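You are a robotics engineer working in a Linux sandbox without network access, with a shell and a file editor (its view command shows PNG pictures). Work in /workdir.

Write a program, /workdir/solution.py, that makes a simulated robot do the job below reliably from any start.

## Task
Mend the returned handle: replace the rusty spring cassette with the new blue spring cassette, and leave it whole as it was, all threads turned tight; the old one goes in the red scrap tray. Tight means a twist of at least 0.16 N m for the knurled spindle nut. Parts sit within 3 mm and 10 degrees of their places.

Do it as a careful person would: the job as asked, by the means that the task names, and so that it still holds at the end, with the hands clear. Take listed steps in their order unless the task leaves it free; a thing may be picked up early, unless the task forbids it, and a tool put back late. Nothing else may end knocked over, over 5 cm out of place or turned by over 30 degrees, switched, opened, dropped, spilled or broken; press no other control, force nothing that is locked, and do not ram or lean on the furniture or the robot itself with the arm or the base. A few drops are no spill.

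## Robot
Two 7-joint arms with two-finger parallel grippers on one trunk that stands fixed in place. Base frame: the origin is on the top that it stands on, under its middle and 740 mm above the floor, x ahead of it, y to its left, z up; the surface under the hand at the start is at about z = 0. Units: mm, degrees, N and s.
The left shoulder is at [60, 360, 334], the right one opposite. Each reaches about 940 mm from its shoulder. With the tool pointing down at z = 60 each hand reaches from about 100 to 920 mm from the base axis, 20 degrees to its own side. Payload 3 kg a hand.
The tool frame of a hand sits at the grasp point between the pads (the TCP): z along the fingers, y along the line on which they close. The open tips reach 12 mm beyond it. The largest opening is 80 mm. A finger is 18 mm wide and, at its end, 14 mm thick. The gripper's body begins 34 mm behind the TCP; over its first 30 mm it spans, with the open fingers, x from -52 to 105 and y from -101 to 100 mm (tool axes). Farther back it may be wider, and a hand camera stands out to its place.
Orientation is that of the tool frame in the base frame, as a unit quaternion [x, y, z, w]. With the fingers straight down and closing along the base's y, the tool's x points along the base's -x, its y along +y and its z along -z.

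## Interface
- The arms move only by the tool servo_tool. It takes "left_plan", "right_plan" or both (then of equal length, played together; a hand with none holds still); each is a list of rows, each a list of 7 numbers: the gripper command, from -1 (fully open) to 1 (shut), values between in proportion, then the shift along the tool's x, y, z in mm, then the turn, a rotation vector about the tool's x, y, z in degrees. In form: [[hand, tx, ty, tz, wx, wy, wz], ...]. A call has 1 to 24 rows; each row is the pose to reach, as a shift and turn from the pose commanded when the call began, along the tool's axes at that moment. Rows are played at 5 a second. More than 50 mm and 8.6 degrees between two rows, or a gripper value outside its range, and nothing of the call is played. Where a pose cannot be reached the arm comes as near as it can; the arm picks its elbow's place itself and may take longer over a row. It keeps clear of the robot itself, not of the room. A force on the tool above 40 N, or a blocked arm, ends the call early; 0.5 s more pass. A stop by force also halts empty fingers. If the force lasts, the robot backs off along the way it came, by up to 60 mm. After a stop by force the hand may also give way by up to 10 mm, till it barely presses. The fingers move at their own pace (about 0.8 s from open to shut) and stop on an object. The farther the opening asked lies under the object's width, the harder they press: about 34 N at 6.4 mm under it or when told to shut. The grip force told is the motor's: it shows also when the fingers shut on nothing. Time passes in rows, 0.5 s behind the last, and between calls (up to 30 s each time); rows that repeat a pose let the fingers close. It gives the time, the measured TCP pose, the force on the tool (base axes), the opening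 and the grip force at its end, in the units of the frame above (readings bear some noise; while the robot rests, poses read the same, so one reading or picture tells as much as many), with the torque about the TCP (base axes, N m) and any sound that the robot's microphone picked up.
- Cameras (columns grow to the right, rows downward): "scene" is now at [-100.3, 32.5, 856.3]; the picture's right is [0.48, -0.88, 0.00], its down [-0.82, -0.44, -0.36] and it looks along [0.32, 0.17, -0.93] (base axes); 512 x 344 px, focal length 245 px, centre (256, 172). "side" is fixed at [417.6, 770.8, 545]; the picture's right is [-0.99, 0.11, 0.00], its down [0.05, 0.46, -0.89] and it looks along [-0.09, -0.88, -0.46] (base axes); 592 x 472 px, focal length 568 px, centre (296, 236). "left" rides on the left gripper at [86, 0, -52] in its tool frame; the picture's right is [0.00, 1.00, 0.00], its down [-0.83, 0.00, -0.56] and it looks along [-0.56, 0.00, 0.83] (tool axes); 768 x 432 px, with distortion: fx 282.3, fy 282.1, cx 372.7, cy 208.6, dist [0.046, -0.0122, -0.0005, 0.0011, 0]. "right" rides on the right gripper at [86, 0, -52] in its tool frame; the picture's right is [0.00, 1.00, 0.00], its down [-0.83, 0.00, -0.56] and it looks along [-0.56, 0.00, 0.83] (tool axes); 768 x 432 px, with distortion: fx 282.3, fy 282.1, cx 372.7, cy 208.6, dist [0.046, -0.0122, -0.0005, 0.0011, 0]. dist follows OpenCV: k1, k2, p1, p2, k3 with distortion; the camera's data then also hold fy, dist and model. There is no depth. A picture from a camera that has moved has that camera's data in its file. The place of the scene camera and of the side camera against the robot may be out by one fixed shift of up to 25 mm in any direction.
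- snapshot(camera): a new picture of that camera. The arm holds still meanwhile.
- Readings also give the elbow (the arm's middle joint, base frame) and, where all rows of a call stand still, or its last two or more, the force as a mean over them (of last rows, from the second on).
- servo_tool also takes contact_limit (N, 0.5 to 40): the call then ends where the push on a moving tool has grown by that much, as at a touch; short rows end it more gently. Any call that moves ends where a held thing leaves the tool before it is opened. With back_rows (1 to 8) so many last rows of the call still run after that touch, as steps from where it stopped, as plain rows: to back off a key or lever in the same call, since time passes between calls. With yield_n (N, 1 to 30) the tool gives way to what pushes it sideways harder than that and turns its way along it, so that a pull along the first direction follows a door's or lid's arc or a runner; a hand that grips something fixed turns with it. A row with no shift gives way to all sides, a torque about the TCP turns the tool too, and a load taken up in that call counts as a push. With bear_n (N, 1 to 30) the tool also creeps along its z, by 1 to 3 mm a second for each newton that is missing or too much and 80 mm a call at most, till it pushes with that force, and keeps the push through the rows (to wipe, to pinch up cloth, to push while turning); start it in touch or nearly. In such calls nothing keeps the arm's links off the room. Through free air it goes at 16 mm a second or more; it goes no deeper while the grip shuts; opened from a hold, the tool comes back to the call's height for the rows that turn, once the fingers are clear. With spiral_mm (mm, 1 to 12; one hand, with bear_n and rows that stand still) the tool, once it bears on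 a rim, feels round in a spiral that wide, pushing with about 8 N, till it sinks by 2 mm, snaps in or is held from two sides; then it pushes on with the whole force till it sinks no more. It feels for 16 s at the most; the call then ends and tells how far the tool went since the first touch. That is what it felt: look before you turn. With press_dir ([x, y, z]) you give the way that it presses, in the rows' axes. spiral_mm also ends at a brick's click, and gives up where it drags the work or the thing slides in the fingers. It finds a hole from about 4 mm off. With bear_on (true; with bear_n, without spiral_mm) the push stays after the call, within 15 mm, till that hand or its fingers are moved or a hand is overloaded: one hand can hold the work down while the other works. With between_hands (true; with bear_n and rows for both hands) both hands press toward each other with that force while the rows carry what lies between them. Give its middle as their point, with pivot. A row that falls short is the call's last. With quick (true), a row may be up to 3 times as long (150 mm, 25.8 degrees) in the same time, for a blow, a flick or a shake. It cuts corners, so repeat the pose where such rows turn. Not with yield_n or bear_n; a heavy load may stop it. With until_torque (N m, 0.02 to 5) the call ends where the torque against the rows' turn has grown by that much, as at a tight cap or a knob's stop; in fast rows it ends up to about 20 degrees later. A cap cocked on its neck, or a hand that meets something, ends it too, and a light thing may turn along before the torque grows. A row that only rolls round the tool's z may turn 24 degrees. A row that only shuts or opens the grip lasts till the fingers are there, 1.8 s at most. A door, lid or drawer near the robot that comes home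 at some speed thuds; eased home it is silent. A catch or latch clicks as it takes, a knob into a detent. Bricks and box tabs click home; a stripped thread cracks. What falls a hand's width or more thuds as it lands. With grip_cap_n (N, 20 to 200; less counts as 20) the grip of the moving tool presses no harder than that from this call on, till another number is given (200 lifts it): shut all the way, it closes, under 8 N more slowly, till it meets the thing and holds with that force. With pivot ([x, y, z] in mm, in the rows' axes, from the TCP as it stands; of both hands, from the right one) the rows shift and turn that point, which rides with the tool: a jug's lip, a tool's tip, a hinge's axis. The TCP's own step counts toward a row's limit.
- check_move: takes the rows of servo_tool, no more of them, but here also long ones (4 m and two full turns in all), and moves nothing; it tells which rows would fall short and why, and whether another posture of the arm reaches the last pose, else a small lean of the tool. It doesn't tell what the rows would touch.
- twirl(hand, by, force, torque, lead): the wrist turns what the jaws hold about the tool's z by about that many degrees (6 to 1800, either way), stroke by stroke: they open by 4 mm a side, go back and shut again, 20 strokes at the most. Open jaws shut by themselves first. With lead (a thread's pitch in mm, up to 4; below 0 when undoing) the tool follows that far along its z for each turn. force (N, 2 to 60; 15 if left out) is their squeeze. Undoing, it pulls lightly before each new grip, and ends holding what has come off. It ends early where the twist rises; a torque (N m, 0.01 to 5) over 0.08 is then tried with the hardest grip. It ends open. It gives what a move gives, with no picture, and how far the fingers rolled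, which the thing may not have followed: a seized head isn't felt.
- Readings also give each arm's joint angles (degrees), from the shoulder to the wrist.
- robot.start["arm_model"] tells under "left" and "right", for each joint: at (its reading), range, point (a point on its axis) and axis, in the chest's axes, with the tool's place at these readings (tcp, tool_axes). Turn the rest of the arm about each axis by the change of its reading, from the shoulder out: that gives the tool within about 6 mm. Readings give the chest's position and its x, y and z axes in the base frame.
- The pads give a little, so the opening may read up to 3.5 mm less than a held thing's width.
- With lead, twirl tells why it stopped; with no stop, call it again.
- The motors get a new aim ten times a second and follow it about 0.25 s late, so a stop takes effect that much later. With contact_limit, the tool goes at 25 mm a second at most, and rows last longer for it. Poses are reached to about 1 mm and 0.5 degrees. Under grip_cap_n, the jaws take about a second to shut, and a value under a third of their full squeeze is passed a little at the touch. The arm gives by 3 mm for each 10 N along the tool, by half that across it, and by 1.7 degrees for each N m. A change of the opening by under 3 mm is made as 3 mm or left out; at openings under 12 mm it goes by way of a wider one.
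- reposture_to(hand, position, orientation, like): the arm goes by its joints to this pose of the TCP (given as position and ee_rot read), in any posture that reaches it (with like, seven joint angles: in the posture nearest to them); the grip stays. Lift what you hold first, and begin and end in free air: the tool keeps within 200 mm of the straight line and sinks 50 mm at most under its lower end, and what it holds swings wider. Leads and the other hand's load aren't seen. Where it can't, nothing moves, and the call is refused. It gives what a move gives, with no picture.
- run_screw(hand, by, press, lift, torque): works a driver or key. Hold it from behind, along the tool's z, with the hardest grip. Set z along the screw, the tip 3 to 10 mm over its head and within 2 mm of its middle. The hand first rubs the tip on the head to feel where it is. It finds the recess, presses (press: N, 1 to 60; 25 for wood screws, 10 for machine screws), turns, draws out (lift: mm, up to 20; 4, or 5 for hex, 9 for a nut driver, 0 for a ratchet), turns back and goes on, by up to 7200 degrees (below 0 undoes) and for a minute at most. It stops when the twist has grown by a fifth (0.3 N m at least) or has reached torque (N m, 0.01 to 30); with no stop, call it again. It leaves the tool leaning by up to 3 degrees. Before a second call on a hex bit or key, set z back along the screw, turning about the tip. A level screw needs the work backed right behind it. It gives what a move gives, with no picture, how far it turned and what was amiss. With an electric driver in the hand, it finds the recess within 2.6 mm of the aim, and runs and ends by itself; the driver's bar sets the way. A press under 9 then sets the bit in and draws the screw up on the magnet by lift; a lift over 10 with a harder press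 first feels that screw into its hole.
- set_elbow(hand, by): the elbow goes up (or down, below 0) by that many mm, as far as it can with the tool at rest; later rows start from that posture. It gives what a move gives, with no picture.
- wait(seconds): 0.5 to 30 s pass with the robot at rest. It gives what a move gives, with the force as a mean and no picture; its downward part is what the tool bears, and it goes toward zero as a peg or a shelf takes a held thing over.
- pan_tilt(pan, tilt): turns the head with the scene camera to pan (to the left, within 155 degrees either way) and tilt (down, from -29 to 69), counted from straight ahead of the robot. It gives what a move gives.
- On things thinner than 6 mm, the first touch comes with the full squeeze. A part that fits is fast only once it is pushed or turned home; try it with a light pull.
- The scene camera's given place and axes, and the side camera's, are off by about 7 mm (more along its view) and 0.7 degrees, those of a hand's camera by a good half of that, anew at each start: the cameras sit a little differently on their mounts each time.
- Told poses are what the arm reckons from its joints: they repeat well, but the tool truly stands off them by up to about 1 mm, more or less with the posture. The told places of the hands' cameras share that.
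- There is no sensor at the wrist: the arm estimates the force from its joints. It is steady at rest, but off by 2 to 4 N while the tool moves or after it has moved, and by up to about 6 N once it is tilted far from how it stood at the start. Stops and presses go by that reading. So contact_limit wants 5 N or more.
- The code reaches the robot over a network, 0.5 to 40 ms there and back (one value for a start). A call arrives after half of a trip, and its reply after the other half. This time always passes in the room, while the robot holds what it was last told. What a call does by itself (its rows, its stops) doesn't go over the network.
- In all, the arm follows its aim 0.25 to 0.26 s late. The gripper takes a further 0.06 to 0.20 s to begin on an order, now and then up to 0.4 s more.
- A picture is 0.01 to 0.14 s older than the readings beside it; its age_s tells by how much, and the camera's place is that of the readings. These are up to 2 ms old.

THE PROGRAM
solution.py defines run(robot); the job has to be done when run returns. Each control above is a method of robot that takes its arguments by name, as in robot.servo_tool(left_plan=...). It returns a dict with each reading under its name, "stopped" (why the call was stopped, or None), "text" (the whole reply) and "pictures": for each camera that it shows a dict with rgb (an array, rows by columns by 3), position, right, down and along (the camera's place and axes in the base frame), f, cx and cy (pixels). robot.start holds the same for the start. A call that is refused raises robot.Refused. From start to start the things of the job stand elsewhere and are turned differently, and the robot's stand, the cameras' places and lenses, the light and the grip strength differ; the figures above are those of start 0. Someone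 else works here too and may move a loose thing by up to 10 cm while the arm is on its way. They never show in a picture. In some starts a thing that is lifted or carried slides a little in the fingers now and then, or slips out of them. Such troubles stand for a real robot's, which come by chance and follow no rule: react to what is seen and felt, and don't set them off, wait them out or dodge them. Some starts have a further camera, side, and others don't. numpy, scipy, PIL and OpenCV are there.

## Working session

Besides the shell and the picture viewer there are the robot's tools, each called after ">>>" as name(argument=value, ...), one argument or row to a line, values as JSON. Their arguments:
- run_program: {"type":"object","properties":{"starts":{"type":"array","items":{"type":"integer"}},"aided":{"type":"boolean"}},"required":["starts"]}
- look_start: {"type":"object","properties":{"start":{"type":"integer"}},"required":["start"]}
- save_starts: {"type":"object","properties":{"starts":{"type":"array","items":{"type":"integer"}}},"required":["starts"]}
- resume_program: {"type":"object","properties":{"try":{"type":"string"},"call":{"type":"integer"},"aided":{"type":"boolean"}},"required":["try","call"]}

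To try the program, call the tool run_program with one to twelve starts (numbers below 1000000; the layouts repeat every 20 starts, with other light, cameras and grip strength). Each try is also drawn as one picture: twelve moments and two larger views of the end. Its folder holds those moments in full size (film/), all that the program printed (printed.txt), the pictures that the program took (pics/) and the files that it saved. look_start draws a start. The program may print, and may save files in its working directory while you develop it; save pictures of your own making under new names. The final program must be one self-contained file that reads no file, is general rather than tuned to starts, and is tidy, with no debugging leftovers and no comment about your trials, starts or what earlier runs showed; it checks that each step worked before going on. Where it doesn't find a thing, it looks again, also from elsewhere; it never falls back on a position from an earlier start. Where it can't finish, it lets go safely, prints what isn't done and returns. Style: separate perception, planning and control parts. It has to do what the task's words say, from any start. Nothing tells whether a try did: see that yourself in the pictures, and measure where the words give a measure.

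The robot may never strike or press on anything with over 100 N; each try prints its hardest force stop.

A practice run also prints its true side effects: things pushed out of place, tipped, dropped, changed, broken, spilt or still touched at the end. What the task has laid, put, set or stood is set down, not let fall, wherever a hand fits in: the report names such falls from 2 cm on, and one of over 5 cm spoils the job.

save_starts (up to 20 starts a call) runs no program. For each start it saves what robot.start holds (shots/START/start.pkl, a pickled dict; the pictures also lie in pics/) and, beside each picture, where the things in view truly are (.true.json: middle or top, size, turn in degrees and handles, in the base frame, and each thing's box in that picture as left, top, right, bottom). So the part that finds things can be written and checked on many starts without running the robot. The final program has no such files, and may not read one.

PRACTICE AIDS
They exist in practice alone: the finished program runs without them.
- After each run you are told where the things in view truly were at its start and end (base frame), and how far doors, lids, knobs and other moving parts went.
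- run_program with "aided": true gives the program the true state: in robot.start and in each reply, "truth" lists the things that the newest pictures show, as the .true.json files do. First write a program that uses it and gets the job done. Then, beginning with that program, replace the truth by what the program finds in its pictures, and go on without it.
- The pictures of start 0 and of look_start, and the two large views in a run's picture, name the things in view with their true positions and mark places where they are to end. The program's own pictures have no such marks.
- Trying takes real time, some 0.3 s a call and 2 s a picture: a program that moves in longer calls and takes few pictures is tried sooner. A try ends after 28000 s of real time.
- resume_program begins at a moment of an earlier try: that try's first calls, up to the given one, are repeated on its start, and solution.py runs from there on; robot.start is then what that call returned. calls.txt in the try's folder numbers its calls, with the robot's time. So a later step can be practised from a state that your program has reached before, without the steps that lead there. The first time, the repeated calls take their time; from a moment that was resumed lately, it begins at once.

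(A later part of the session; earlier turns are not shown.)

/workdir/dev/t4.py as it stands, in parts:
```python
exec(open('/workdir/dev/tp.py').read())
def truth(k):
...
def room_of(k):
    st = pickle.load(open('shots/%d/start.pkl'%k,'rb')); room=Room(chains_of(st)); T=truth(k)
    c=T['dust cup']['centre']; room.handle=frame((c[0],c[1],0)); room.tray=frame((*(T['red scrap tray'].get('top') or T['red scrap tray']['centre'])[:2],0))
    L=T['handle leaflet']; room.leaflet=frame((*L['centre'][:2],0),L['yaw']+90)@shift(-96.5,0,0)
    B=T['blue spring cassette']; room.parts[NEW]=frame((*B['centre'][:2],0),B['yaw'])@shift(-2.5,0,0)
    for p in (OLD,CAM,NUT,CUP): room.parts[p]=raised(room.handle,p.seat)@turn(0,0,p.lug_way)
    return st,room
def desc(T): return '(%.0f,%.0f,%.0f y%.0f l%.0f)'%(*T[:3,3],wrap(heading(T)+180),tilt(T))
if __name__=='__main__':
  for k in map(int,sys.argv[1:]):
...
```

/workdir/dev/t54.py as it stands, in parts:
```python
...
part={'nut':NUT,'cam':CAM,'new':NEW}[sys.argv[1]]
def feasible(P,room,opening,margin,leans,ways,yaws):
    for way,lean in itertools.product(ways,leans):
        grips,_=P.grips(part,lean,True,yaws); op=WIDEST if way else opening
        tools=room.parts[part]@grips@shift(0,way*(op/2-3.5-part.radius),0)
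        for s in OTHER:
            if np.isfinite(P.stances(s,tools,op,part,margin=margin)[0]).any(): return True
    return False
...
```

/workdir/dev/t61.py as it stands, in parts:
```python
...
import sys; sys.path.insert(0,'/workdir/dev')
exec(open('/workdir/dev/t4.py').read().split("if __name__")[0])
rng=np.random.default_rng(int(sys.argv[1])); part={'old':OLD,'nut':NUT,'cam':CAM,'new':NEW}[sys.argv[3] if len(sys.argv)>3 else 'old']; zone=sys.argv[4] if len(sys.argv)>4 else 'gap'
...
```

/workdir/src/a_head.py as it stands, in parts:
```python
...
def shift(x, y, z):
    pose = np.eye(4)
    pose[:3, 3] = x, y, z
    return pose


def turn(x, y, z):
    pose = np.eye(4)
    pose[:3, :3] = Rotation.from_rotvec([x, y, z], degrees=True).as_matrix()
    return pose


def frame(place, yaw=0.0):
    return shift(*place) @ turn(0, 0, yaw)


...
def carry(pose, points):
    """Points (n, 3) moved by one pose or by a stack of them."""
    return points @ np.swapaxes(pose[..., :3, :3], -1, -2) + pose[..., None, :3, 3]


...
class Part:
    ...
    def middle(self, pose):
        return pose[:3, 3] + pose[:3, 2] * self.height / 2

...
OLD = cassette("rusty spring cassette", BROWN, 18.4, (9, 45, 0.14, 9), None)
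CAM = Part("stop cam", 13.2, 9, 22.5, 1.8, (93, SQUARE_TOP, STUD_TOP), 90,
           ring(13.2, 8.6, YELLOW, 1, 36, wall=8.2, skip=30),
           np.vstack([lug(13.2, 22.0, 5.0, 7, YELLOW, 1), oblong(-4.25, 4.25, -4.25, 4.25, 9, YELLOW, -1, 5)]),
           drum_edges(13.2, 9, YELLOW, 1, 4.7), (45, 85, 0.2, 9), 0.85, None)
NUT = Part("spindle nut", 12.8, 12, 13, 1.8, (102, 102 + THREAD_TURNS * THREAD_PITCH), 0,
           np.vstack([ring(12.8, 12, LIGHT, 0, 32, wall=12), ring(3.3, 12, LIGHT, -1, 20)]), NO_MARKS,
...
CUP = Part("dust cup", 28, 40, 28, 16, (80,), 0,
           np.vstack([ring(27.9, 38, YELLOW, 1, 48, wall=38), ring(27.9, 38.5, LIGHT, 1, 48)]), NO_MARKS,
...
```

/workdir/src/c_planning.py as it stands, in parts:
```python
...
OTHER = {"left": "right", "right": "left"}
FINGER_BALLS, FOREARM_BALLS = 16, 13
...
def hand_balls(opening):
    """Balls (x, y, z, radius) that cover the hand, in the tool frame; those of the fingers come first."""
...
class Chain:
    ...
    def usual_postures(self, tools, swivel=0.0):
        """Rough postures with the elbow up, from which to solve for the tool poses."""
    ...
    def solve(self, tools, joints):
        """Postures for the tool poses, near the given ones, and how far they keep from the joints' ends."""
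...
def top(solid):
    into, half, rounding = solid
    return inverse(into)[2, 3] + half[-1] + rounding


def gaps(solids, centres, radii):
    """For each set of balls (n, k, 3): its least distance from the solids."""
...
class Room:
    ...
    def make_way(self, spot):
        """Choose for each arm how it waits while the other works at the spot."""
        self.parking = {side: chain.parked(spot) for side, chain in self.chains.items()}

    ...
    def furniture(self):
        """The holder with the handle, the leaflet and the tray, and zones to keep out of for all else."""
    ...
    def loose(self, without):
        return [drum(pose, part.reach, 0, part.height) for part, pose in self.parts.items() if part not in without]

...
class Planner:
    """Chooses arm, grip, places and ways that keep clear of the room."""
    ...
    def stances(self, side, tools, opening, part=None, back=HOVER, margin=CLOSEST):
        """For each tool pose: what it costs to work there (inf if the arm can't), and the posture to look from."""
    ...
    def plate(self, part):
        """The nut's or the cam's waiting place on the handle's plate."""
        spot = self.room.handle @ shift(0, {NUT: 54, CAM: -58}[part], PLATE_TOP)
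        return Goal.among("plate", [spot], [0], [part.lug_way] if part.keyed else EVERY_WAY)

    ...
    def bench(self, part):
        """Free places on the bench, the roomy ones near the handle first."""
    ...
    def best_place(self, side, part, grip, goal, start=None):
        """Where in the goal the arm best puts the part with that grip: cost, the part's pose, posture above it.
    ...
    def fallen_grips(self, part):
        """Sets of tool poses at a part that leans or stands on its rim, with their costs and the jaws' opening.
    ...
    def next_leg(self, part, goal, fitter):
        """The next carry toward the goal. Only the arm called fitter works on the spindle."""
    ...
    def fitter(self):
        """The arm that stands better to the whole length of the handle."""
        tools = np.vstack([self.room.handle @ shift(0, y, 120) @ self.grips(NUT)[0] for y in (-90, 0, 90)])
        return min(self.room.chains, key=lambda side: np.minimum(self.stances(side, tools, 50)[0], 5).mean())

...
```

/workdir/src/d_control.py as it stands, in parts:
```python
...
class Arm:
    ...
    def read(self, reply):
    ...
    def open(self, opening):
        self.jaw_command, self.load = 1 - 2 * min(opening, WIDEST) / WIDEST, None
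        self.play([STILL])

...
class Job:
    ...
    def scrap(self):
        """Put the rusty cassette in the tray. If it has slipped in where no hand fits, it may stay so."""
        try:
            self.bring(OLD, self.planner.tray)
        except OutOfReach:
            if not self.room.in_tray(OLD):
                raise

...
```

```bash
cd /workdir; cat > dev/t62.py <<'EOF'
import sys; sys.path.insert(0,'/workdir/dev')
exec(open('/workdir/dev/t4.py').read().split("if __name__")[0])
part=OLD
for k,mid,t in ((14,(-44,166,10.6),13),(5,(15,161,11.1),15),(6,(39,168,10.3),12),(16,(47,154,12.4),20),(16,(31,149,14.5),0),(5,(-44,149,14.5),0)):
    st,room=room_of(k); P=Planner(room); fit=P.fitter()
    for p in (CUP,NUT,CAM):
        g=P.bench(CUP) if p is CUP else P.plate(p)
        if p is CUP: leg=P.next_leg(p,g,fit); room.parts[p]=P.best_place(leg.side,p,leg.grip,leg.goal)[1]
        else: room.parts[p]=g.places[0]
    pose=room.parts[part]=room.handle@frame(mid,90)@turn(0,t,0)@shift(0,0,-6.5); room.make_way(pose[:3,3])
    print('==',k,part.middle(pose).round(),'cup',room.parts[CUP][:2,3].round(),'new',room.parts[NEW][:2,3].round())
    for side in OTHER:
        n=0; geo=[]
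        for tools,costs,opening in P.fallen_grips(part):
            n+=np.isfinite(P.stances(side,tools,opening,part)[0]).sum()
            f,b=np.split(hand_balls(opening),[FINGER_BALLS]); sol=room.furniture()+room.loose([part])
            g=np.min([gaps(sol,carry(tools@shift(0,0,-s),b[:,:3]),b[:,3]) for s in (0,25,50,75)],0); g=np.minimum(g,(carry(tools,b[:,:3])[...,2]-b[:,3]).min(1))
            fb=carry(tools,f[:,:3]); tips=(fb[...,2]-f[:,3]).min(1)
            g2=np.array([gaps([s for s in sol if top(s)>tp-1],x[None],f[:,3])[0] for x,tp in zip(fb,tips)])
            geo+=[(T,opening,a,b_) for T,a,b_ in zip(tools,g,g2) if min(a,b_)>3]
        ch=room.chains[side]; info=''
        if geo:
            T=np.array([g[0] for g in geo]); q,s=ch.solve(T,ch.usual_postures(T)); single=[np.isfinite(P.stances(side,g[0][None],g[1],part)[0][0]) for g in geo[:150]]
            info='ik ok %d; one by one %d; '%((s>8).sum(),sum(single))+' '.join(sorted(set(desc(g[0]).split(' ',1)[1][:-1].replace(' ','') for g in geo)))[:200]
        print('  ',side,'feasible',n,'hand fits',len(geo),info)
EOF
OMP_NUM_THREADS=1 timeout 560 python3 dev/t62.py
```

```text
== 14 [206. 196.  11.] cup [100. 160.] new [ 252. -180.]
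   left feasible 0 hand fits 10 ik ok 0; one by one 0; y-105l20 y-105l25 y75l30 y75l35 y75l40
   right feasible 0 hand fits 10 ik ok 10; one by one 0; y-105l20 y-105l25 y75l30 y75l35 y75l40
== 5 [265. 241.  11.] cup [100. 160.] new [ 194. -249.]
   left feasible 0 hand fits 24 ik ok 0; one by one 0; y-75l25 y-75l30 y-90l25 y-90l30 y105l30 y90l30 y90l35 y90l40 y90l45
   right feasible 4 hand fits 24 ik ok 18; one by one 4; y-75l25 y-75l30 y-90l25 y-90l30 y105l30 y90l30 y90l35 y90l40 y90l45
== 6 [339. 148.  10.] cup [ 140. -160.] new [213.  20.]
   left feasible 0 hand fits 0 
   right feasible 0 hand fits 0 
== 16 [347. 234.  12.] cup [140. 160.] new [ 349. -199.]
   left feasible 0 hand fits 0 
   right feasible 0 hand fits 0 
== 16 [331. 229.  14.] cup [140. 160.] new [ 349. -199.]
   left feasible 0 hand fits 0 
   right feasible 0 hand fits 0 
== 5 [206. 229.  14.] cup [100. 160.] new [ 194. -249.]
   left feasible 0 hand fits 18 ik ok 0; one by one 0; y105l25 y120l25 y135l25 y135l30 y135l35 y135l40 y135l45 y150l25 y150l30 y90l25
   right feasible 0 hand fits 18 ik ok 18; one by one 0; y105l25 y120l25 y135l25 y135l30 y135l35 y135l40 y135l45 y150l25 y150l30 y90l25
```

```bash
cd /workdir && md5sum solution.py bak/solution_050.py && wc -l src/*.py && diff -r src bak/src_050; ls dev | head -100; ls | tail -30
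```

```text
02a934c78709584a3f57093bf2ce0b8a  solution.py
02a934c78709584a3f57093bf2ce0b8a  bak/solution_050.py
   261 src/a_head.py
   451 src/b_perception.py
   637 src/c_planning.py
   673 src/d_control.py
  2022 total
diff -r src/c_planning.py bak/src_050/c_planning.py
465c465
<         There they may be a little askew and off its middle. A part that leans but little may be taken higher up.
---
>         There they may be a little askew and off its middle.
467,475c467,473
<         pose = self.room.parts[part]
<         steep = tilt(pose) > 35
<         for yaw, play in itertools.product(range(0, 360, 90 if steep else 15), (18, 8)):
<             by_faces = yaw % 180 == 90 and steep
<             ways = np.array(list(itertools.product(
<                 range(-30, 61, 5), (0, -10, 10, -20, 20) if by_faces and play > 10 else (0,),
<                 (0, -6, 6) if by_faces else (0,), (0,) if steep else (0, 3, 6))))
<             leans = np.radians(np.abs(ways[:, 0]))
<             ways = ways[6 * np.cos(leans) + TIP_EDGE * np.sin(leans) - ways[:, 3] < part.middle_height(pose[2, 2]) - 1]
---
>         pose, leans = self.room.parts[part], np.arange(-30, 61, 5)
>         depths = 6 * np.cos(np.radians(leans)) + TIP_EDGE * np.sin(np.radians(abs(leans)))
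>         leans = leans[depths < part.middle_height(pose[2, 2]) - 1]
>         for yaw, play in itertools.product(range(0, 360, 90 if tilt(pose) > 35 else 30), (18, 8)):
>             by_faces = yaw % 180 == 90 and tilt(pose) > 35
>             askews = (0, -10, 10, -20, 20) if by_faces and play > 10 else (0,)
>             ways = np.array(list(itertools.product(leans, askews, (0, -6, 6) if by_faces else (0,))))
477,479c475,477
<                 tools = [tool_pose(part.middle(pose) + [0, 0, higher], bearing(pose[:3, 2]) + yaw + askew, lean)
<                          @ shift(aside, 0, -6 - by_faces * part.radius / 2) for lean, askew, aside, higher in ways]
<                 costs = np.abs(ways) @ [0, 0.1, 0.2, 0.4] + 2 * (play < 10) + (yaw % 180 > 0)
---
>                 tools = [tool_pose(part.middle(pose), bearing(pose[:3, 2]) + yaw + askew, lean)
>                          @ shift(aside, 0, -6 - by_faces * part.radius / 2) for lean, askew, aside in ways]
>                 costs = np.abs(ways) @ [0, 0.1, 0.2] + 2 * (play < 10) + (yaw % 180 > 0)
543,545c541,543
<     def rake_ways(self, part, pose):
<         """The free ways along which a flat part can slide from that pose to the open bench."""
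<         room = self.room
---
>     def rake_ways(self, part):
>         """The free ways along which a flat part can slide to the open bench."""
>         room, pose = self.room, self.room.parts[part]
554c552
<         """How shut finger tips, pressed on a part that lies low and about flat, draw it to where the jaws fit round it.
---
>         """How shut finger tips, pressed on a part that lies flat and low, draw it to where the jaws fit round it.
558,560c556,557
<         lie, best, least = self.room.parts[part], None, np.inf
<         pose = frame(part.middle(lie) - [0, 0, part.height / 2], heading(lie))
<         if tilt(lie) > 30 or pose[2, 3] > HOLDER_FOOT + 2:
---
>         pose, best, least = self.room.parts[part], None, np.inf
>         if tilt(pose) > 1 or pose[2, 3] > HOLDER_FOOT + 2:
567c564
<         for way, (side, (costs, postures)) in itertools.product(self.rake_ways(part, pose), starts.items()):
---
>         for way, (side, (costs, postures)) in itertools.product(self.rake_ways(part), starts.items()):
diff -r src/d_control.py bak/src_050/d_control.py
442,444c442,444
<         arm.reach(raised(tool, 7) @ shift(0, 0, -TIPS))
<         arm.reach(raised(tool, 7))
<         arm.move(raised(tool, -4), step=1.5, contact_limit=6)
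---
>         arm.reach(raised(tool, 2) @ shift(0, 0, -TIPS))
>         arm.reach(raised(tool, 4))
>         arm.move(raised(tool, -3), step=1.5, contact_limit=6)
ba.py
base.py
crop.py
drops.py
ds.sh
e1.py
e10.py
e11.py
e12.py
e13.py
e15.py
e2.py
e3.py
e4.py
e5.py
e6.py
e7.py
e8.py
e9.py
ed.py
f.sh
fix1.npy
hooks.py
kin.py
last.py
lg.sh
m2.py
m3.py
m4.py
meas.py
mk.sh
mont.py
nutdrop.py
nutoff.py
pic.py
r1.py
rake.py
resume.py
slips.py
spindle.pkl
sum.sh
t1.py
t10.py
t11.py
t12.py
t13.py
t14.py
t15.py
t16.py
t17.py
t18.py
t2.py
t20.py
t21.py
t22.py
t23.py
t24.py
t25.py
t26.py
t27.py
t28.py
t29.py
t3.py
t30.py
t31.py
t32.py
t33.py
t34.py
t35.py
t36.py
t37.py
t38.py
t39.py
t4.py
t40.py
t41.py
t42.py
t43.py
t44.py
t45.py
t46.py
t47.py
t48.py
t49.py
t4all.sh
t5.py
t50.py
t51.py
t52.py
t53.py
t54.py
t55.py
t56.py
t57.py
t58.py
t59.py
t6.py
t60.py
t61.py
t62.py
__pycache__
bak
dev
pics
runs
shots
solution.py
src
start0
v
```

```bash
cd /workdir && cat src/a_head.py src/c_planning.py
```

```text
"""Mend the returned handle: swap its rusty spring cassette for the new blue one.

The stack on the square spindle is, from below: spring cassette, stop cam, knurled nut, dust cup.
Units are mm, degrees, N and s. Poses are 4 x 4 matrices in the base frame unless named otherwise.
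The file has four parts: what the things look like, perception, planning and control.
"""
import contextlib
import itertools
from dataclasses import dataclass

import cv2
import numpy as np
from scipy.ndimage import gaussian_filter1d
from scipy.optimize import least_squares
from scipy.spatial.transform import Rotation


class Trouble(Exception):
    """A step could not be done."""


class OutOfReach(Trouble):
    """A part can't be taken from where it lies."""


class Mishap(Trouble):
    """Something went wrong that another try may put right."""


class Blocked(Mishap):
    """The arm did not get to where it was sent."""


# ======================================================================================
# Poses
# ======================================================================================

def shift(x, y, z):
    pose = np.eye(4)
    pose[:3, 3] = x, y, z
    return pose


def turn(x, y, z):
    pose = np.eye(4)
    pose[:3, :3] = Rotation.from_rotvec([x, y, z], degrees=True).as_matrix()
    return pose


def frame(place, yaw=0.0):
    return shift(*place) @ turn(0, 0, yaw)


def tool_pose(place, yaw, lean=0.0):
    """Fingers down, the camera toward yaw + 180; a lean tips the fingers toward the camera's side."""
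    return frame(place, yaw) @ turn(0, 180, 0) @ turn(0, lean, 0)


def raised(pose, height):
    return shift(0, 0, height) @ pose


def inverse(pose):
    return np.linalg.inv(pose)


def carry(pose, points):
    """Points (n, 3) moved by one pose or by a stack of them."""
    return points @ np.swapaxes(pose[..., :3, :3], -1, -2) + pose[..., None, :3, 3]


def heading(pose):
    return bearing(pose[:3, 0])


def tilt(pose):
    return float(np.degrees(np.arccos(min(1.0, abs(pose[2, 2])))))


def wrap(angle):
    return (angle + 180.0) % 360.0 - 180.0


def apart(a, b):
    """Level distance between two poses."""
    return float(np.linalg.norm(a[:2, 3] - b[:2, 3]))


def unit(vectors):
    return vectors / (np.linalg.norm(vectors, axis=-1, keepdims=True) + 1e-9)


def bearing(vector):
    return float(np.degrees(np.arctan2(vector[1], vector[0])))


def rotation_vector(pose):
    return Rotation.from_matrix(pose[:3, :3]).as_rotvec(degrees=True)


def grid(half_x, half_y, step):
    x, y = np.meshgrid(np.arange(-half_x, half_x + 1e-6, step), np.arange(-half_y, half_y + 1e-6, step))
    return np.c_[x.ravel(), y.ravel(), np.zeros(x.size)]


# ======================================================================================
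# The things
# ======================================================================================
# An outline is an array of edge points, one row each: place (3), level outward normal (2), the
# height of the wall under the edge, the colour channel, and whether the inside is higher (1) or
# lower (-1) in that channel, or either (0).

LIGHT, BLUE, YELLOW, RED, BROWN = range(5)


def ring(radius, z, channel, sign, count, wall=0.0, skip=0.0):
    angle = np.radians(np.linspace(skip, 360 - skip, count, endpoint=bool(skip)))
    c, s = np.cos(angle), np.sin(angle)
    return np.c_[radius * c, radius * s, np.full(count, z), c, s, np.tile([wall, channel, sign], (count, 1))]


def side(start, end, z, channel, sign, count, wall=0.0):
    """A straight edge with the inside to its left."""
    start, along = np.array(start, float), np.subtract(end, start)
    points = start + np.linspace(0.15, 0.85, count)[:, None] * along
    normal = np.array([along[1], -along[0]]) / np.linalg.norm(along)
    return np.c_[points, np.tile([z, *normal, wall, channel, sign], (count, 1))]


def oblong(x0, x1, y0, y1, z, channel, sign, count, wall=0.0):
    corners = [(x0, y0), (x1, y0), (x1, y1), (x0, y1)]
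    return np.vstack([side(corners[i], corners[(i + 1) % 4], z, channel, sign, count, wall) for i in range(4)])


def lug(root, reach, half, z, channel, sign):
    corners = [(root, -half), (reach, -half), (reach, half), (root, half)]
    return np.vstack([side(corners[i], corners[i + 1], z, channel, sign, 6, z) for i in range(3)])


def drum_edges(radius, height, channel, sign, bore):
    """The edges that a round part shows from any side, with x toward the camera: its contour, and those on its face."""
    flanks = [(0, s * radius, z, 0, s, 0, channel, sign) for s in (-1, 1) for z in np.linspace(0.15, 0.85, 5) * height]
    return (np.vstack([ring(radius, height, channel, sign, 24, wall=height), flanks]),
            np.vstack([ring(radius, height, LIGHT, 0, 7, skip=110) * [-1, 1, 1, -1, 1, 1, 1, 1],
                       ring(bore, height, channel if sign else LIGHT, -1, 12 * (bore > 0))]))


@dataclass(frozen=True)
class Telltale:
    """A round edge that only one face of a part has."""
    radius: float
    channel: int
    sign: int
    reach: float          # how many pixels to either side it is looked for
    least: float          # the step from which on it counts
    underneath: bool


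@dataclass(frozen=True, eq=False)
class Part:
    """A loose round part. Its frame is under its middle, with x toward the lug, if it has one."""
    name: str
    radius: float
    height: float
    reach: float          # radius with the lug
    rise: float           # how far above its underside the finger tips take it
    rests: tuple          # heights at which its underside may rest on the spindle, its seat first
    lug_way: float        # its yaw in the handle
    rings: np.ndarray     # the edges that look the same however it is turned
    marks: np.ndarray     # the edges that show how it is turned
    body: tuple           # the edges that it shows however it has fallen
    tint: tuple           # the range of its hue (red is 0, yellow 90) and that of its saturation
    plain: float          # the score by which it is plainly known then
    telltale: Telltale    # None where the faces are alike or may go either way up

    @property
    def seat(self):
        return self.rests[0]

    @property
    def keyed(self):
        return len(self.marks) > 0

    @property
    def opening(self):
        """How wide the jaws open to go round it."""
        return 2 * self.radius + 20

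    @property
    def play(self):
        """How far it can slide down in the fingers before they lose it."""
        return self.height - self.rise

    @property
    def outline(self):
        return np.vstack([self.rings, self.marks])

    @property
    def flip(self):
        """From its frame to the frame that it seems to have when it lies upside down, and back."""
        return shift(0, 0, self.height) @ turn(180, 0, 0)

    def middle(self, pose):
        return pose[:3, 3] + pose[:3, 2] * self.height / 2

    def middle_height(self, upness):
        """How high its middle is above level ground, where its axis has that upward part."""
        return self.radius * np.sqrt(np.maximum(0, 1 - upness ** 2)) + self.height / 2 * np.abs(upness)


def cassette(name, channel, coloured_to, tint, telltale):
    """A spring cassette whose colour reaches out to that radius."""
    marks = np.vstack([lug(18.7, 24.0, 3.5, 12, channel, 1), oblong(-4.2, 4.2, -4.2, 4.2, 13, channel, -1, 4)])
    return Part(name, 18.7, 13, 24.3, 3.5, (80, SQUARE_TOP, STUD_TOP), -90,
                ring(coloured_to, 13, channel, 1, 48, wall=13, skip=18), marks,
                drum_edges(18.7, 13, channel, 1, 4.7), tint, 0.8, telltale)


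# The handle's frame is on the bench under the spindle, with y toward the yellow label.
HOLDER_FOOT = 8.0
PLATE_TOP = 80.0
CLAMP_TOP = 84.0
CLAMP_PLACES = (-100, 100)
SQUARE_TOP = 101.0
STUD_TOP = 110.0
LABEL = oblong(-12, 12, 40, 80, PLATE_TOP, YELLOW, 1, 10)
HOLDER = np.vstack([LABEL, side((-55, 150), (-55, -150), 8, LIGHT, -1, 16, wall=8),
                    side((-55, -150), (55, -150), 8, LIGHT, -1, 6, wall=8),
                    side((55, -150), (55, 150), 8, LIGHT, -1, 16, wall=8),
                    side((55, 150), (-55, 150), 8, LIGHT, -1, 6, wall=8)])
CUP_TOP = np.vstack([ring(28, 120, channel, 1, 24) for channel in (YELLOW, LIGHT)])
PLATE = np.vstack([LABEL] + [side((32 * s, y * s), (32 * s, (y + 60) * s), PLATE_TOP, LIGHT, 1, 8)
                             for s in (-1, 1) for y in (-92, 32)])
THREAD_PITCH = 1.0
THREAD_TURNS = 6.2

NO_MARKS = np.zeros((0, 8))
NEW = cassette("blue spring cassette", BLUE, 18.7, (-140, -90, 0.12, 9), Telltale(16, BLUE, -1, 8, 0.15, False))
OLD = cassette("rusty spring cassette", BROWN, 18.4, (9, 45, 0.14, 9), None)
CAM = Part("stop cam", 13.2, 9, 22.5, 1.8, (93, SQUARE_TOP, STUD_TOP), 90,
           ring(13.2, 8.6, YELLOW, 1, 36, wall=8.2, skip=30),
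           np.vstack([lug(13.2, 22.0, 5.0, 7, YELLOW, 1), oblong(-4.25, 4.25, -4.25, 4.25, 9, YELLOW, -1, 5)]),
           drum_edges(13.2, 9, YELLOW, 1, 4.7), (45, 85, 0.2, 9), 0.85, None)
NUT = Part("spindle nut", 12.8, 12, 13, 1.8, (102, 102 + THREAD_TURNS * THREAD_PITCH), 0,
           np.vstack([ring(12.8, 12, LIGHT, 0, 32, wall=12), ring(3.3, 12, LIGHT, -1, 20)]), NO_MARKS,
           drum_edges(12.8, 12, LIGHT, 0, 3.3), (-180, 180, 0, 0.3), 0.45, Telltale(9.2, LIGHT, 1, 2.5, 0.07, True))
CUP = Part("dust cup", 28, 40, 28, 16, (80,), 0,
           np.vstack([ring(27.9, 38, YELLOW, 1, 48, wall=38), ring(27.9, 38.5, LIGHT, 1, 48)]), NO_MARKS,
           drum_edges(28, 40, YELLOW, 1, 0), (35, 95, 0.04, 0.2), 0.5, Telltale(26, LIGHT, -1, 2.5, 0.2, True))

TRAY = oblong(-55, 55, -75, 75, 26, RED, 1, 10, wall=26)
TRAY_FLOOR = 4.0

# The leaflet's frame is under the middle of its front edge, with x away from the reader. Its print is
# given as patches (left, right, bottom, top, brightness) on the sloping board.
LEAFLET_SLOPE = turn(0, 30, 0)
LEAFLET_PRINT = [(195, -70, 280, 296, -1), (-62, -192, 48, 90, -1), (-55, -180, 126, 136, -1),
                 (80, 0, 72, 84, -1), (20, -35, 46, 64, -1), (180, 115, 192, 210, -1), (95, -195, 144, 154, -1),
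                 (198, 130, 14, 32, -1), (-58, -195, 14, 32, 1), (-58, -195, 102, 118, 1), (95, -45, 14, 30, 1),
                 (95, -45, 118, 136, 1), (195, 108, 146, 172, 1), (95, -195, 226, 240, 1), (-85, -200, 280, 298, 1)]


# ======================================================================================
# Planning
# ======================================================================================

HOVER = 75.0                                    # the hand looks at its work from this far back
DRAWN_IN = np.array([0.0, -30, 0, 140, 0, 70, 0])
CLOSEST = 3.0                                   # least gap between the arm and the room
ELBOW_ROOM = 24.0                               # the robot keeps its arms this much farther apart
RELAY = 4.0                                     # what it costs to set a part down and take it anew
SWEEP = 4.0                                     # what it costs to take a part from aside
WIDEST = 80.0
TIPS, TIP_EDGE = 12.0, 9.0                      # how far the finger tips reach beyond the TCP, and to its sides
MEETING = (400.0, 0.0, 420.0)                   # where one hand passes a part to the other
OTHER = {"left": "right", "right": "left"}
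FINGER_BALLS, FOREARM_BALLS = 16, 13
LEANS = (0, 10, -10, 20, -20, 30, 40)
EVERY_WAY = np.arange(0, 360, 15)
CAMERA_PLACE, CAMERA_AXIS = np.array([86.0, 0, -52]), np.array([-0.56, 0, 0.83])
STRAIGHT_DOWN = 34                              # the lean at which the camera looks straight down


def part_balls(part):
    """Balls (x, y, z, radius) that cover a part, in its frame."""
    size = min(part.height / 2, 7.0)
    angles = np.radians(np.arange(0, 360, 30))
    rim = (part.radius - size + 2) * np.c_[np.cos(angles), np.sin(angles)]
    spots = [*rim, (0, 0), (part.reach - size, 0)]
    return np.array([(x, y, z, size) for x, y in spots for z in (size, part.height - size)])


def hand_balls(opening):
    """Balls (x, y, z, radius) that cover the hand, in the tool frame; those of the fingers come first."""
    half = opening / 2
    fingers = [(x, s * (half + y), z, r) for s in (-1, 1) for x in (-3, 3)
               for y, z, r in ((7, 5, 7), (8, -6, 8), (14, -18, 10), (20, -28, 11))]
    body = [(x, y, z, 16) for x in (-15, 15) for y in np.linspace(-86, 86, 8) for z in (-50, -78, -106)]
    block = [(-45, y, z, 9) for y in (-9, 9) for z in (-41, -62)]
    camera = [(86, 0, -52, 21), (66, 0, -74, 11), (46, 0, -90, 11)]
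    wrist = [(0, 0, z, 48) for z in (-135, -175, -215)]
    return np.array(fingers + body + block + camera + wrist, float)


class Chain:
    """The kinematics of one arm. Its methods take stacks of postures, in degrees."""

    def __init__(self, model, chest):
        self.zero = np.array(model["at"], float)
        self.low, self.high = np.array(model["range"], float).T
        self.points = carry(chest, np.array(model["point"], float))
        self.axes = np.array(model["axis"], float) @ chest[:3, :3].T
        self.axes /= np.linalg.norm(self.axes, axis=1, keepdims=True)
        self.tool = chest @ shift(*model["tcp"])
        self.tool[:3, :3] = chest[:3, :3] @ Rotation.from_matrix(np.transpose(model["tool_axes"])).as_matrix()
        self.shoulder = self.points[1]

    def forward(self, joints):
        """The tool's poses, and a point on and the direction of each joint's axis."""
        joints = np.atleast_2d(joints)
        link, points, axes = np.tile(np.eye(4), (len(joints), 1, 1)), [], []
        for point, axis, angles in zip(self.points, self.axes, (joints - self.zero).T):
            points.append(link[:, :3, :3] @ point + link[:, :3, 3])
            axes.append(link[:, :3, :3] @ axis)
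            step = np.tile(np.eye(4), (len(joints), 1, 1))
            step[:, :3, :3] = Rotation.from_rotvec(np.outer(angles, axis), degrees=True).as_matrix()
            step[:, :3, 3] = point - step[:, :3, :3] @ point
            link = link @ step
        return link @ self.tool, np.stack(points, 1), np.stack(axes, 1)

    def usual_postures(self, tools, swivel=0.0):
        """Rough postures with the elbow up, from which to solve for the tool poses."""
        x, y = (tools[:, :2, 3] - 200 * tools[:, :2, 2] - self.shoulder[:2]).T
        facing = np.degrees(np.arctan2(y, x)) * self.axes[0, 2]
        joints = np.tile([0.0, 10, swivel, 130, 0, 40, 0], (len(tools), 1))
        joints[:, 0] = facing - swivel
        error = np.swapaxes(self.forward(joints)[0], 1, 2)[:, :3, :3] @ tools[:, :3, :3]
        roll = np.degrees(np.arctan2(error[:, 1, 0] - error[:, 0, 1], error[:, 0, 0] + error[:, 1, 1]))
        joints[:, 6] = roll * np.sign(self.axes[6] @ self.tool[:3, 2])
        return joints

    def solve(self, tools, joints):
        """Postures for the tool poses, near the given ones, and how far they keep from the joints' ends."""
        joints, middle = np.array(joints, float), (self.low[6] + self.high[6]) / 2
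< truncated lines 345-655 >
...art):
        """Free places on the bench, the roomy ones near the handle first."""
        room = self.room
        spots = grid(160, 400, 40) + [260, 0, 0]
        spots = spots[room.open_bench(spots, part.reach + 20, [part])]
        cramped = sum(~room.open_bench(spots, gap, [part]) for gap in (60, 75, 90))
        crowded = sum(np.linalg.norm(spots - pose[:3, 3], axis=1) < 170 for other, pose in room.parts.items()
                      if other is not part and (pose[2, 3] < 2 or other in room.fallen))
        detour = sum(np.linalg.norm(spots - pose[:3, 3], axis=1)
                     for pose in (room.handle, room.parts.get(part, room.handle)))
        shunned = sum(np.linalg.norm(spots - place, axis=1) < 70 for place in self.shunned_places)
        costs = detour / 300 + 0.5 * cramped + 2 * crowded + 4 * shunned
        return Goal.among("bench", [shift(*spot) for spot in spots], costs, EVERY_WAY[::2])

    def rest(self, part, grip):
        """Places on the bench where the part, however it is held, comes down as nearly flat as the hand allows."""
        pose = min((tool_pose((0, 0, 0), 0, lean) @ inverse(grip) for lean in range(-20, 41, 5)), key=tilt)
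        pose = raised(shift(*-part.middle(pose)) @ pose, part.middle_height(pose[2, 2]))
        bench = self.bench(part)
        return Goal(bench.places @ pose, bench.costs + (tilt(pose) / 25) ** 2, "rest")

    @staticmethod
    def grips(part, lean=0, lug_free=False, yaws=EVERY_WAY):
        """Tool poses in the part's frame, with their costs. In the handle the fingers must keep off the lug."""
        off_square = np.abs(wrap(2 * yaws)) / 2 * part.keyed
        usable = (off_square <= 30) | lug_free
        tips = part.rise + TIP_EDGE * np.sin(np.radians(abs(lean)))
        grips = [tool_pose((0, 0, tips + 3), yaw, lean) @ shift(0, 0, -9) for yaw in yaws[usable]]
        return np.array(grips), abs(lean) / 10 + 0.4 * np.minimum(off_square[usable] / 30, 2) ** 2

    def best_place(self, side, part, grip, goal, start=None):
        """Where in the goal the arm best puts the part with that grip: cost, the part's pose, posture above it.

        With a posture to start from, the part is in the hand already, a little off the plan; then less room will do.
        """
        best, order, margin = (np.inf, None, None), np.argsort(goal.costs), CLOSEST if start is None else 1.0
        for batch in np.array_split(order, len(order) // 200 + 1):
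            if goal.costs[batch[0]] >= best[0]:
                break
            costs, postures = self.stances(side, goal.places[batch] @ grip, part.opening, part, margin=margin)
            costs += goal.costs[batch] + (0 if start is None else np.abs(postures - start).max(1) / 200)
            if costs.min() < best[0]:
                best = costs.min(), goal.places[batch[costs.argmin()]], postures[costs.argmin()]
        return best

    def direct_leg(self, side, part, goal):
        """The best way in which the arm takes the part from where it lies to the goal; None if it can't."""
        stacked = part in self.room.stacked()
        leans = (0,) if goal.kind == "spindle" or (stacked and part is not OLD) else LEANS
        lug_free = not (goal.kind == "spindle" or stacked)
        best, least = None, np.inf
        for way, lean in itertools.product((0, -1, 1) if lug_free else (0,), leans):
            if SWEEP * abs(way) + abs(lean) / 10 + goal.costs.min() >= least:
                continue
            grips, costs = self.grips(part, lean, lug_free, np.arange(0, 360, 5) if way else EVERY_WAY)
            opening = WIDEST if way else part.opening
            toward_lug = -way * grips[:, 0, 1]
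            asides = way * (opening / 2 - 3.5 - np.maximum(part.radius, (part.reach + 1) * toward_lug))
            tools = self.room.parts[part] @ grips @ np.array([shift(0, aside, 0) for aside in asides])
            costs = costs + SWEEP * abs(way) + self.stances(side, tools, opening, part)[0]
            for i in np.argsort(costs)[:len(costs) if len(goal.places) == 1 else 1]:
                if costs[i] + goal.costs.min() < least:
                    cost = costs[i] + self.best_place(side, part, grips[i], goal)[0]
                    if cost < least:
                        best, least = Leg(side, grips[i], asides[i], opening, goal, cost), cost
        return best

    def fallen_grips(self, part):
        """Sets of tool poses at a part that leans or stands on its rim, with their costs and the jaws' opening.

        The jaws go across its width, so that the hand can tip it; where they don't fit in, across its faces.
        There they may be a little askew and off its middle. A part that leans but little may be taken higher up.
        """
        pose = self.room.parts[part]
        steep = tilt(pose) > 35
        for yaw, play in itertools.product(range(0, 360, 90 if steep else 15), (18, 8)):
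            by_faces = yaw % 180 == 90 and steep
            ways = np.array(list(itertools.product(
                range(-30, 61, 5), (0, -10, 10, -20, 20) if by_faces and play > 10 else (0,),
                (0, -6, 6) if by_faces else (0,), (0,) if steep else (0, 3, 6))))
            leans = np.radians(np.abs(ways[:, 0]))
            ways = ways[6 * np.cos(leans) + TIP_EDGE * np.sin(leans) - ways[:, 3] < part.middle_height(pose[2, 2]) - 1]
            if len(ways) and (tilt(pose) >= 75 or not by_faces):
                tools = [tool_pose(part.middle(pose) + [0, 0, higher], bearing(pose[:3, 2]) + yaw + askew, lean)
                         @ shift(aside, 0, -6 - by_faces * part.radius / 2) for lean, askew, aside, higher in ways]
                costs = np.abs(ways) @ [0, 0.1, 0.2, 0.4] + 2 * (play < 10) + (yaw % 180 > 0)
                yield np.array(tools), costs, min(WIDEST, (part.height if by_faces else 2 * part.reach) + play)

    def righting_leg(self, side, part):
        """The best way in which the arm lays down a part that leans or stands on its rim; None if it can't."""
        options, best, least = [], None, np.inf
        for tools, costs, opening in self.fallen_grips(part):
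            costs = costs + self.stances(side, tools, opening, part)[0]
            options += [(cost, tool, opening) for cost, tool in zip(costs, tools) if np.isfinite(cost)]
        for cost, tool, opening in sorted(options, key=lambda option: option[0])[:60]:
            grip = inverse(self.room.parts[part]) @ tool
            goal = self.rest(part, grip)
            if cost + goal.costs.min() < least - 0.5:
                cost += self.best_place(side, part, grip, goal)[0]
                if cost < least:
                    best, least = Leg(side, grip, 0.0, opening, goal, cost), cost
        return best

    def handover(self, sides, part, goal):
        """The places on the bench from which one of the arms can take the part on to the goal."""
        grips, grip_costs = self.grips(part)
        bench, onward = self.bench(part), np.inf
        for side in sides:
            costs = grip_costs + [self.best_place(side, part, grip, goal)[0] for grip in grips]
            if np.isfinite(costs.min()):
                there = self.stances(side, bench.places @ grips[costs.argmin()], part.opening, part)[0]
                onward = np.minimum(onward, there + costs.min())
        costs = bench.costs + 2 * onward
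        return Goal(bench.places[np.isfinite(costs)], costs[np.isfinite(costs)])

    def next_leg(self, part, goal, fitter):
        """The next carry toward the goal. Only the arm called fitter works on the spindle."""
        def cheapest(legs):
            return min(filter(None, legs), key=lambda leg: leg.cost + 3 * (leg.side != fitter), default=None)

        def best(sides, goal):
            return cheapest(self.direct_leg(side, part, goal) for side in sides if len(goal.places))

        room = self.room
        takers = [fitter] if part in room.stacked() else list(room.chains)
        bringers = [fitter] if goal.kind == "spindle" else list(room.chains)
        if tilt(room.parts[part]) > 1:
            return cheapest(self.righting_leg(side, part) for side in takers)
        if part in room.upside_down or part in room.fallen and goal.kind == "spindle":
            return best(takers, self.bench(part))
        direct = best([side for side in takers if side in bringers], goal)
        if direct and direct.cost < RELAY + 2:
            return direct
        relay = best(takers, self.handover(bringers, part, goal))
        if direct and (relay is None or direct.cost < relay.cost + RELAY):
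            return direct
        return relay or best(takers, self.bench(part))

    def hindrance(self, part, goal, fitter):
        """A part on the bench that keeps the hands from this one and can be moved; None if there is none."""
        room = self.room
        for other in [other for other in (CUP, NEW) if other in room.parts.keys() - {part, *room.stacked()}]:
            pose = room.parts.pop(other)
            helps = self.next_leg(part, goal, fitter)
            room.parts[other] = pose
            if helps and self.next_leg(other, self.bench(other), fitter):
                return other
        return None

    def rake_ways(self, part, pose):
        """The free ways along which a flat part can slide from that pose to the open bench."""
        room = self.room
        ways = np.vstack([ring(length, 0, LIGHT, 0, 12)[:, :3] for length in (35, 70)])
        solids = room.trunk() + room.furniture() + room.loose([part])
        walls = [solid for solid in solids if top(solid) > pose[2, 3] + 2]
        clear = np.array([gaps(walls, part.middle(pose) + share * ways[:, None], part.radius)
                          for share in np.linspace(0, 1, 6)])
        return ways[(clear.min(0) >= np.minimum(clear[0], 0)) & room.open_bench(pose[:3, 3] + ways, part.reach, [part])]

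    def raking(self, part):
        """How shut finger tips, pressed on a part that lies low and about flat, draw it to where the jaws fit round it.

        Returns the arm, its tool pose, the posture from which it goes there, and the way; None if they can't.
        """
        lie, best, least = self.room.parts[part], None, np.inf
        pose = frame(part.middle(lie) - [0, 0, part.height / 2], heading(lie))
        if tilt(lie) > 30 or pose[2, 3] > HOLDER_FOOT + 2:
            return None
        tools = np.array([frame(pose[:3, 3], yaw) @ tool_pose((part.radius / 3, 0, part.height), 0, lean)
                          @ shift(TIP_EDGE * np.sign(lean), 0, -TIPS)
                          for yaw in EVERY_WAY for lean in range(0, 46, 5)])
        grips = np.vstack([self.grips(part, lean, True)[0] for lean in LEANS])
        starts = {side: self.stances(side, tools, 0, part) for side in OTHER}
        for way, (side, (costs, postures)) in itertools.product(self.rake_ways(part, pose), starts.items()):
            usable, end = np.flatnonzero(costs < least), raised(shift(*way), -pose[2, 3])
            if len(usable):
                costs = costs[usable] + sum(self.stances(side, move @ tools[usable], 0, part)[0]
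                                            for move in (shift(*way / 2), end))
                onward = self.stances(side, end @ pose @ grips, part.opening, part)[0].min()
                cost = costs.min() + onward + np.linalg.norm(way) / 20
                if cost < least:
                    best, least = (side, tools[usable[costs.argmin()]], postures[usable[costs.argmin()]], way), cost
        return best

    def meeting(self, giver, part, grip):
        """How the giver passes an upside down part to the other hand, in the air and with the jaws crossed.

        Returns the new grip, and for each arm its tool pose and the posture from which it goes there.
        """
        toward_giver = np.sign(self.room.chains[giver].shoulder[1])
        places = np.array([shift(*MEETING) @ turn(-90 * toward_giver, 0, 0) @ turn(0, 0, roll) for roll in EVERY_WAY])
        places = np.vstack([places, places])
        yaws = heading(part.flip @ grip) + np.repeat([-90, 90], len(EVERY_WAY))
        grips = self.grips(part, 0, True, yaws)[0]
        tools = {giver: places @ grip, OTHER[giver]: places @ part.flip @ grips}
        stances = {side: self.stances(side, tools[side], WIDEST) for side in tools}
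        costs = sum(costs for costs, _ in stances.values())
        best = costs.argmin()
        if np.isinf(costs[best]):
            raise Trouble(f"the hands can't meet to turn the {part.name} over")
        return grips[best], {side: (tools[side][best], stances[side][1][best]) for side in tools}

    def fitter(self):
        """The arm that stands better to the whole length of the handle."""
        tools = np.vstack([self.room.handle @ shift(0, y, 120) @ self.grips(NUT)[0] for y in (-90, 0, 90)])
        return min(self.room.chains, key=lambda side: np.minimum(self.stances(side, tools, 50)[0], 5).mean())

    def route(self, side, start, goal, opening, load=None):
        """Postures that lead from one to the other, clear of the room; None if there are none.

        If no way keeps well clear of the robot too, that is left to the robot, which guards itself.
        """
        room, ends = self.room, np.array([start, goal])
        things = room.furniture() + room.loose([])
        for solids in (things + room.trunk() + room.parked_arm(side), things):
            wanted = min(20.0, self.clearance(side, ends, opening, solids, load).min() - 2)
            best, widest = None, min(CLOSEST, wanted)
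            for way in self.detours(room.chains[side], ends):
                stops = [start] + way + [goal]
                path = [np.linspace(a, b, int(np.abs(b - a).max() / 3) + 2) for a, b in zip(stops, stops[1:])]
                gap = self.clearance(side, np.vstack(path), opening, solids, load).min()
                if gap >= wanted:
                    return stops[1:]
                if gap > widest:
                    best, widest = stops[1:], gap
            if best is not None:
                return best
        return None

    @staticmethod
    def detours(chain, ends):
        """Lists of postures to pass between the two ends, the plain ones first."""
        tools, lifts = chain.forward(ends)[0], []
        for height, outward in itertools.product((150, 200, 260, 330, 400), (0, 90)):
            lifted = tools.copy()
            lifted[:, 2, 3] = np.maximum(tools[:, 2, 3], height)
            lifted[:, 0, 3] += outward * (tools[:, 0, 3] < 200)
            joints, slack = chain.solve(lifted, ends.clip(chain.low + 12, chain.high - 12))
            useful = (slack > 2) & (np.abs(lifted - tools).max((1, 2)) > 10) & (np.abs(joints - ends).max(1) < 70)
            lifts.append([[joints[i]] * int(useful[i]) for i in (0, 1)])
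        drawn_in = [chain.drawn_in(joints) for joints in ends]
        for middle in ([], drawn_in[:1], drawn_in[1:], drawn_in):
            for leaving, arriving in [([], [])] + lifts:
                yield leaving + middle + arriving
```

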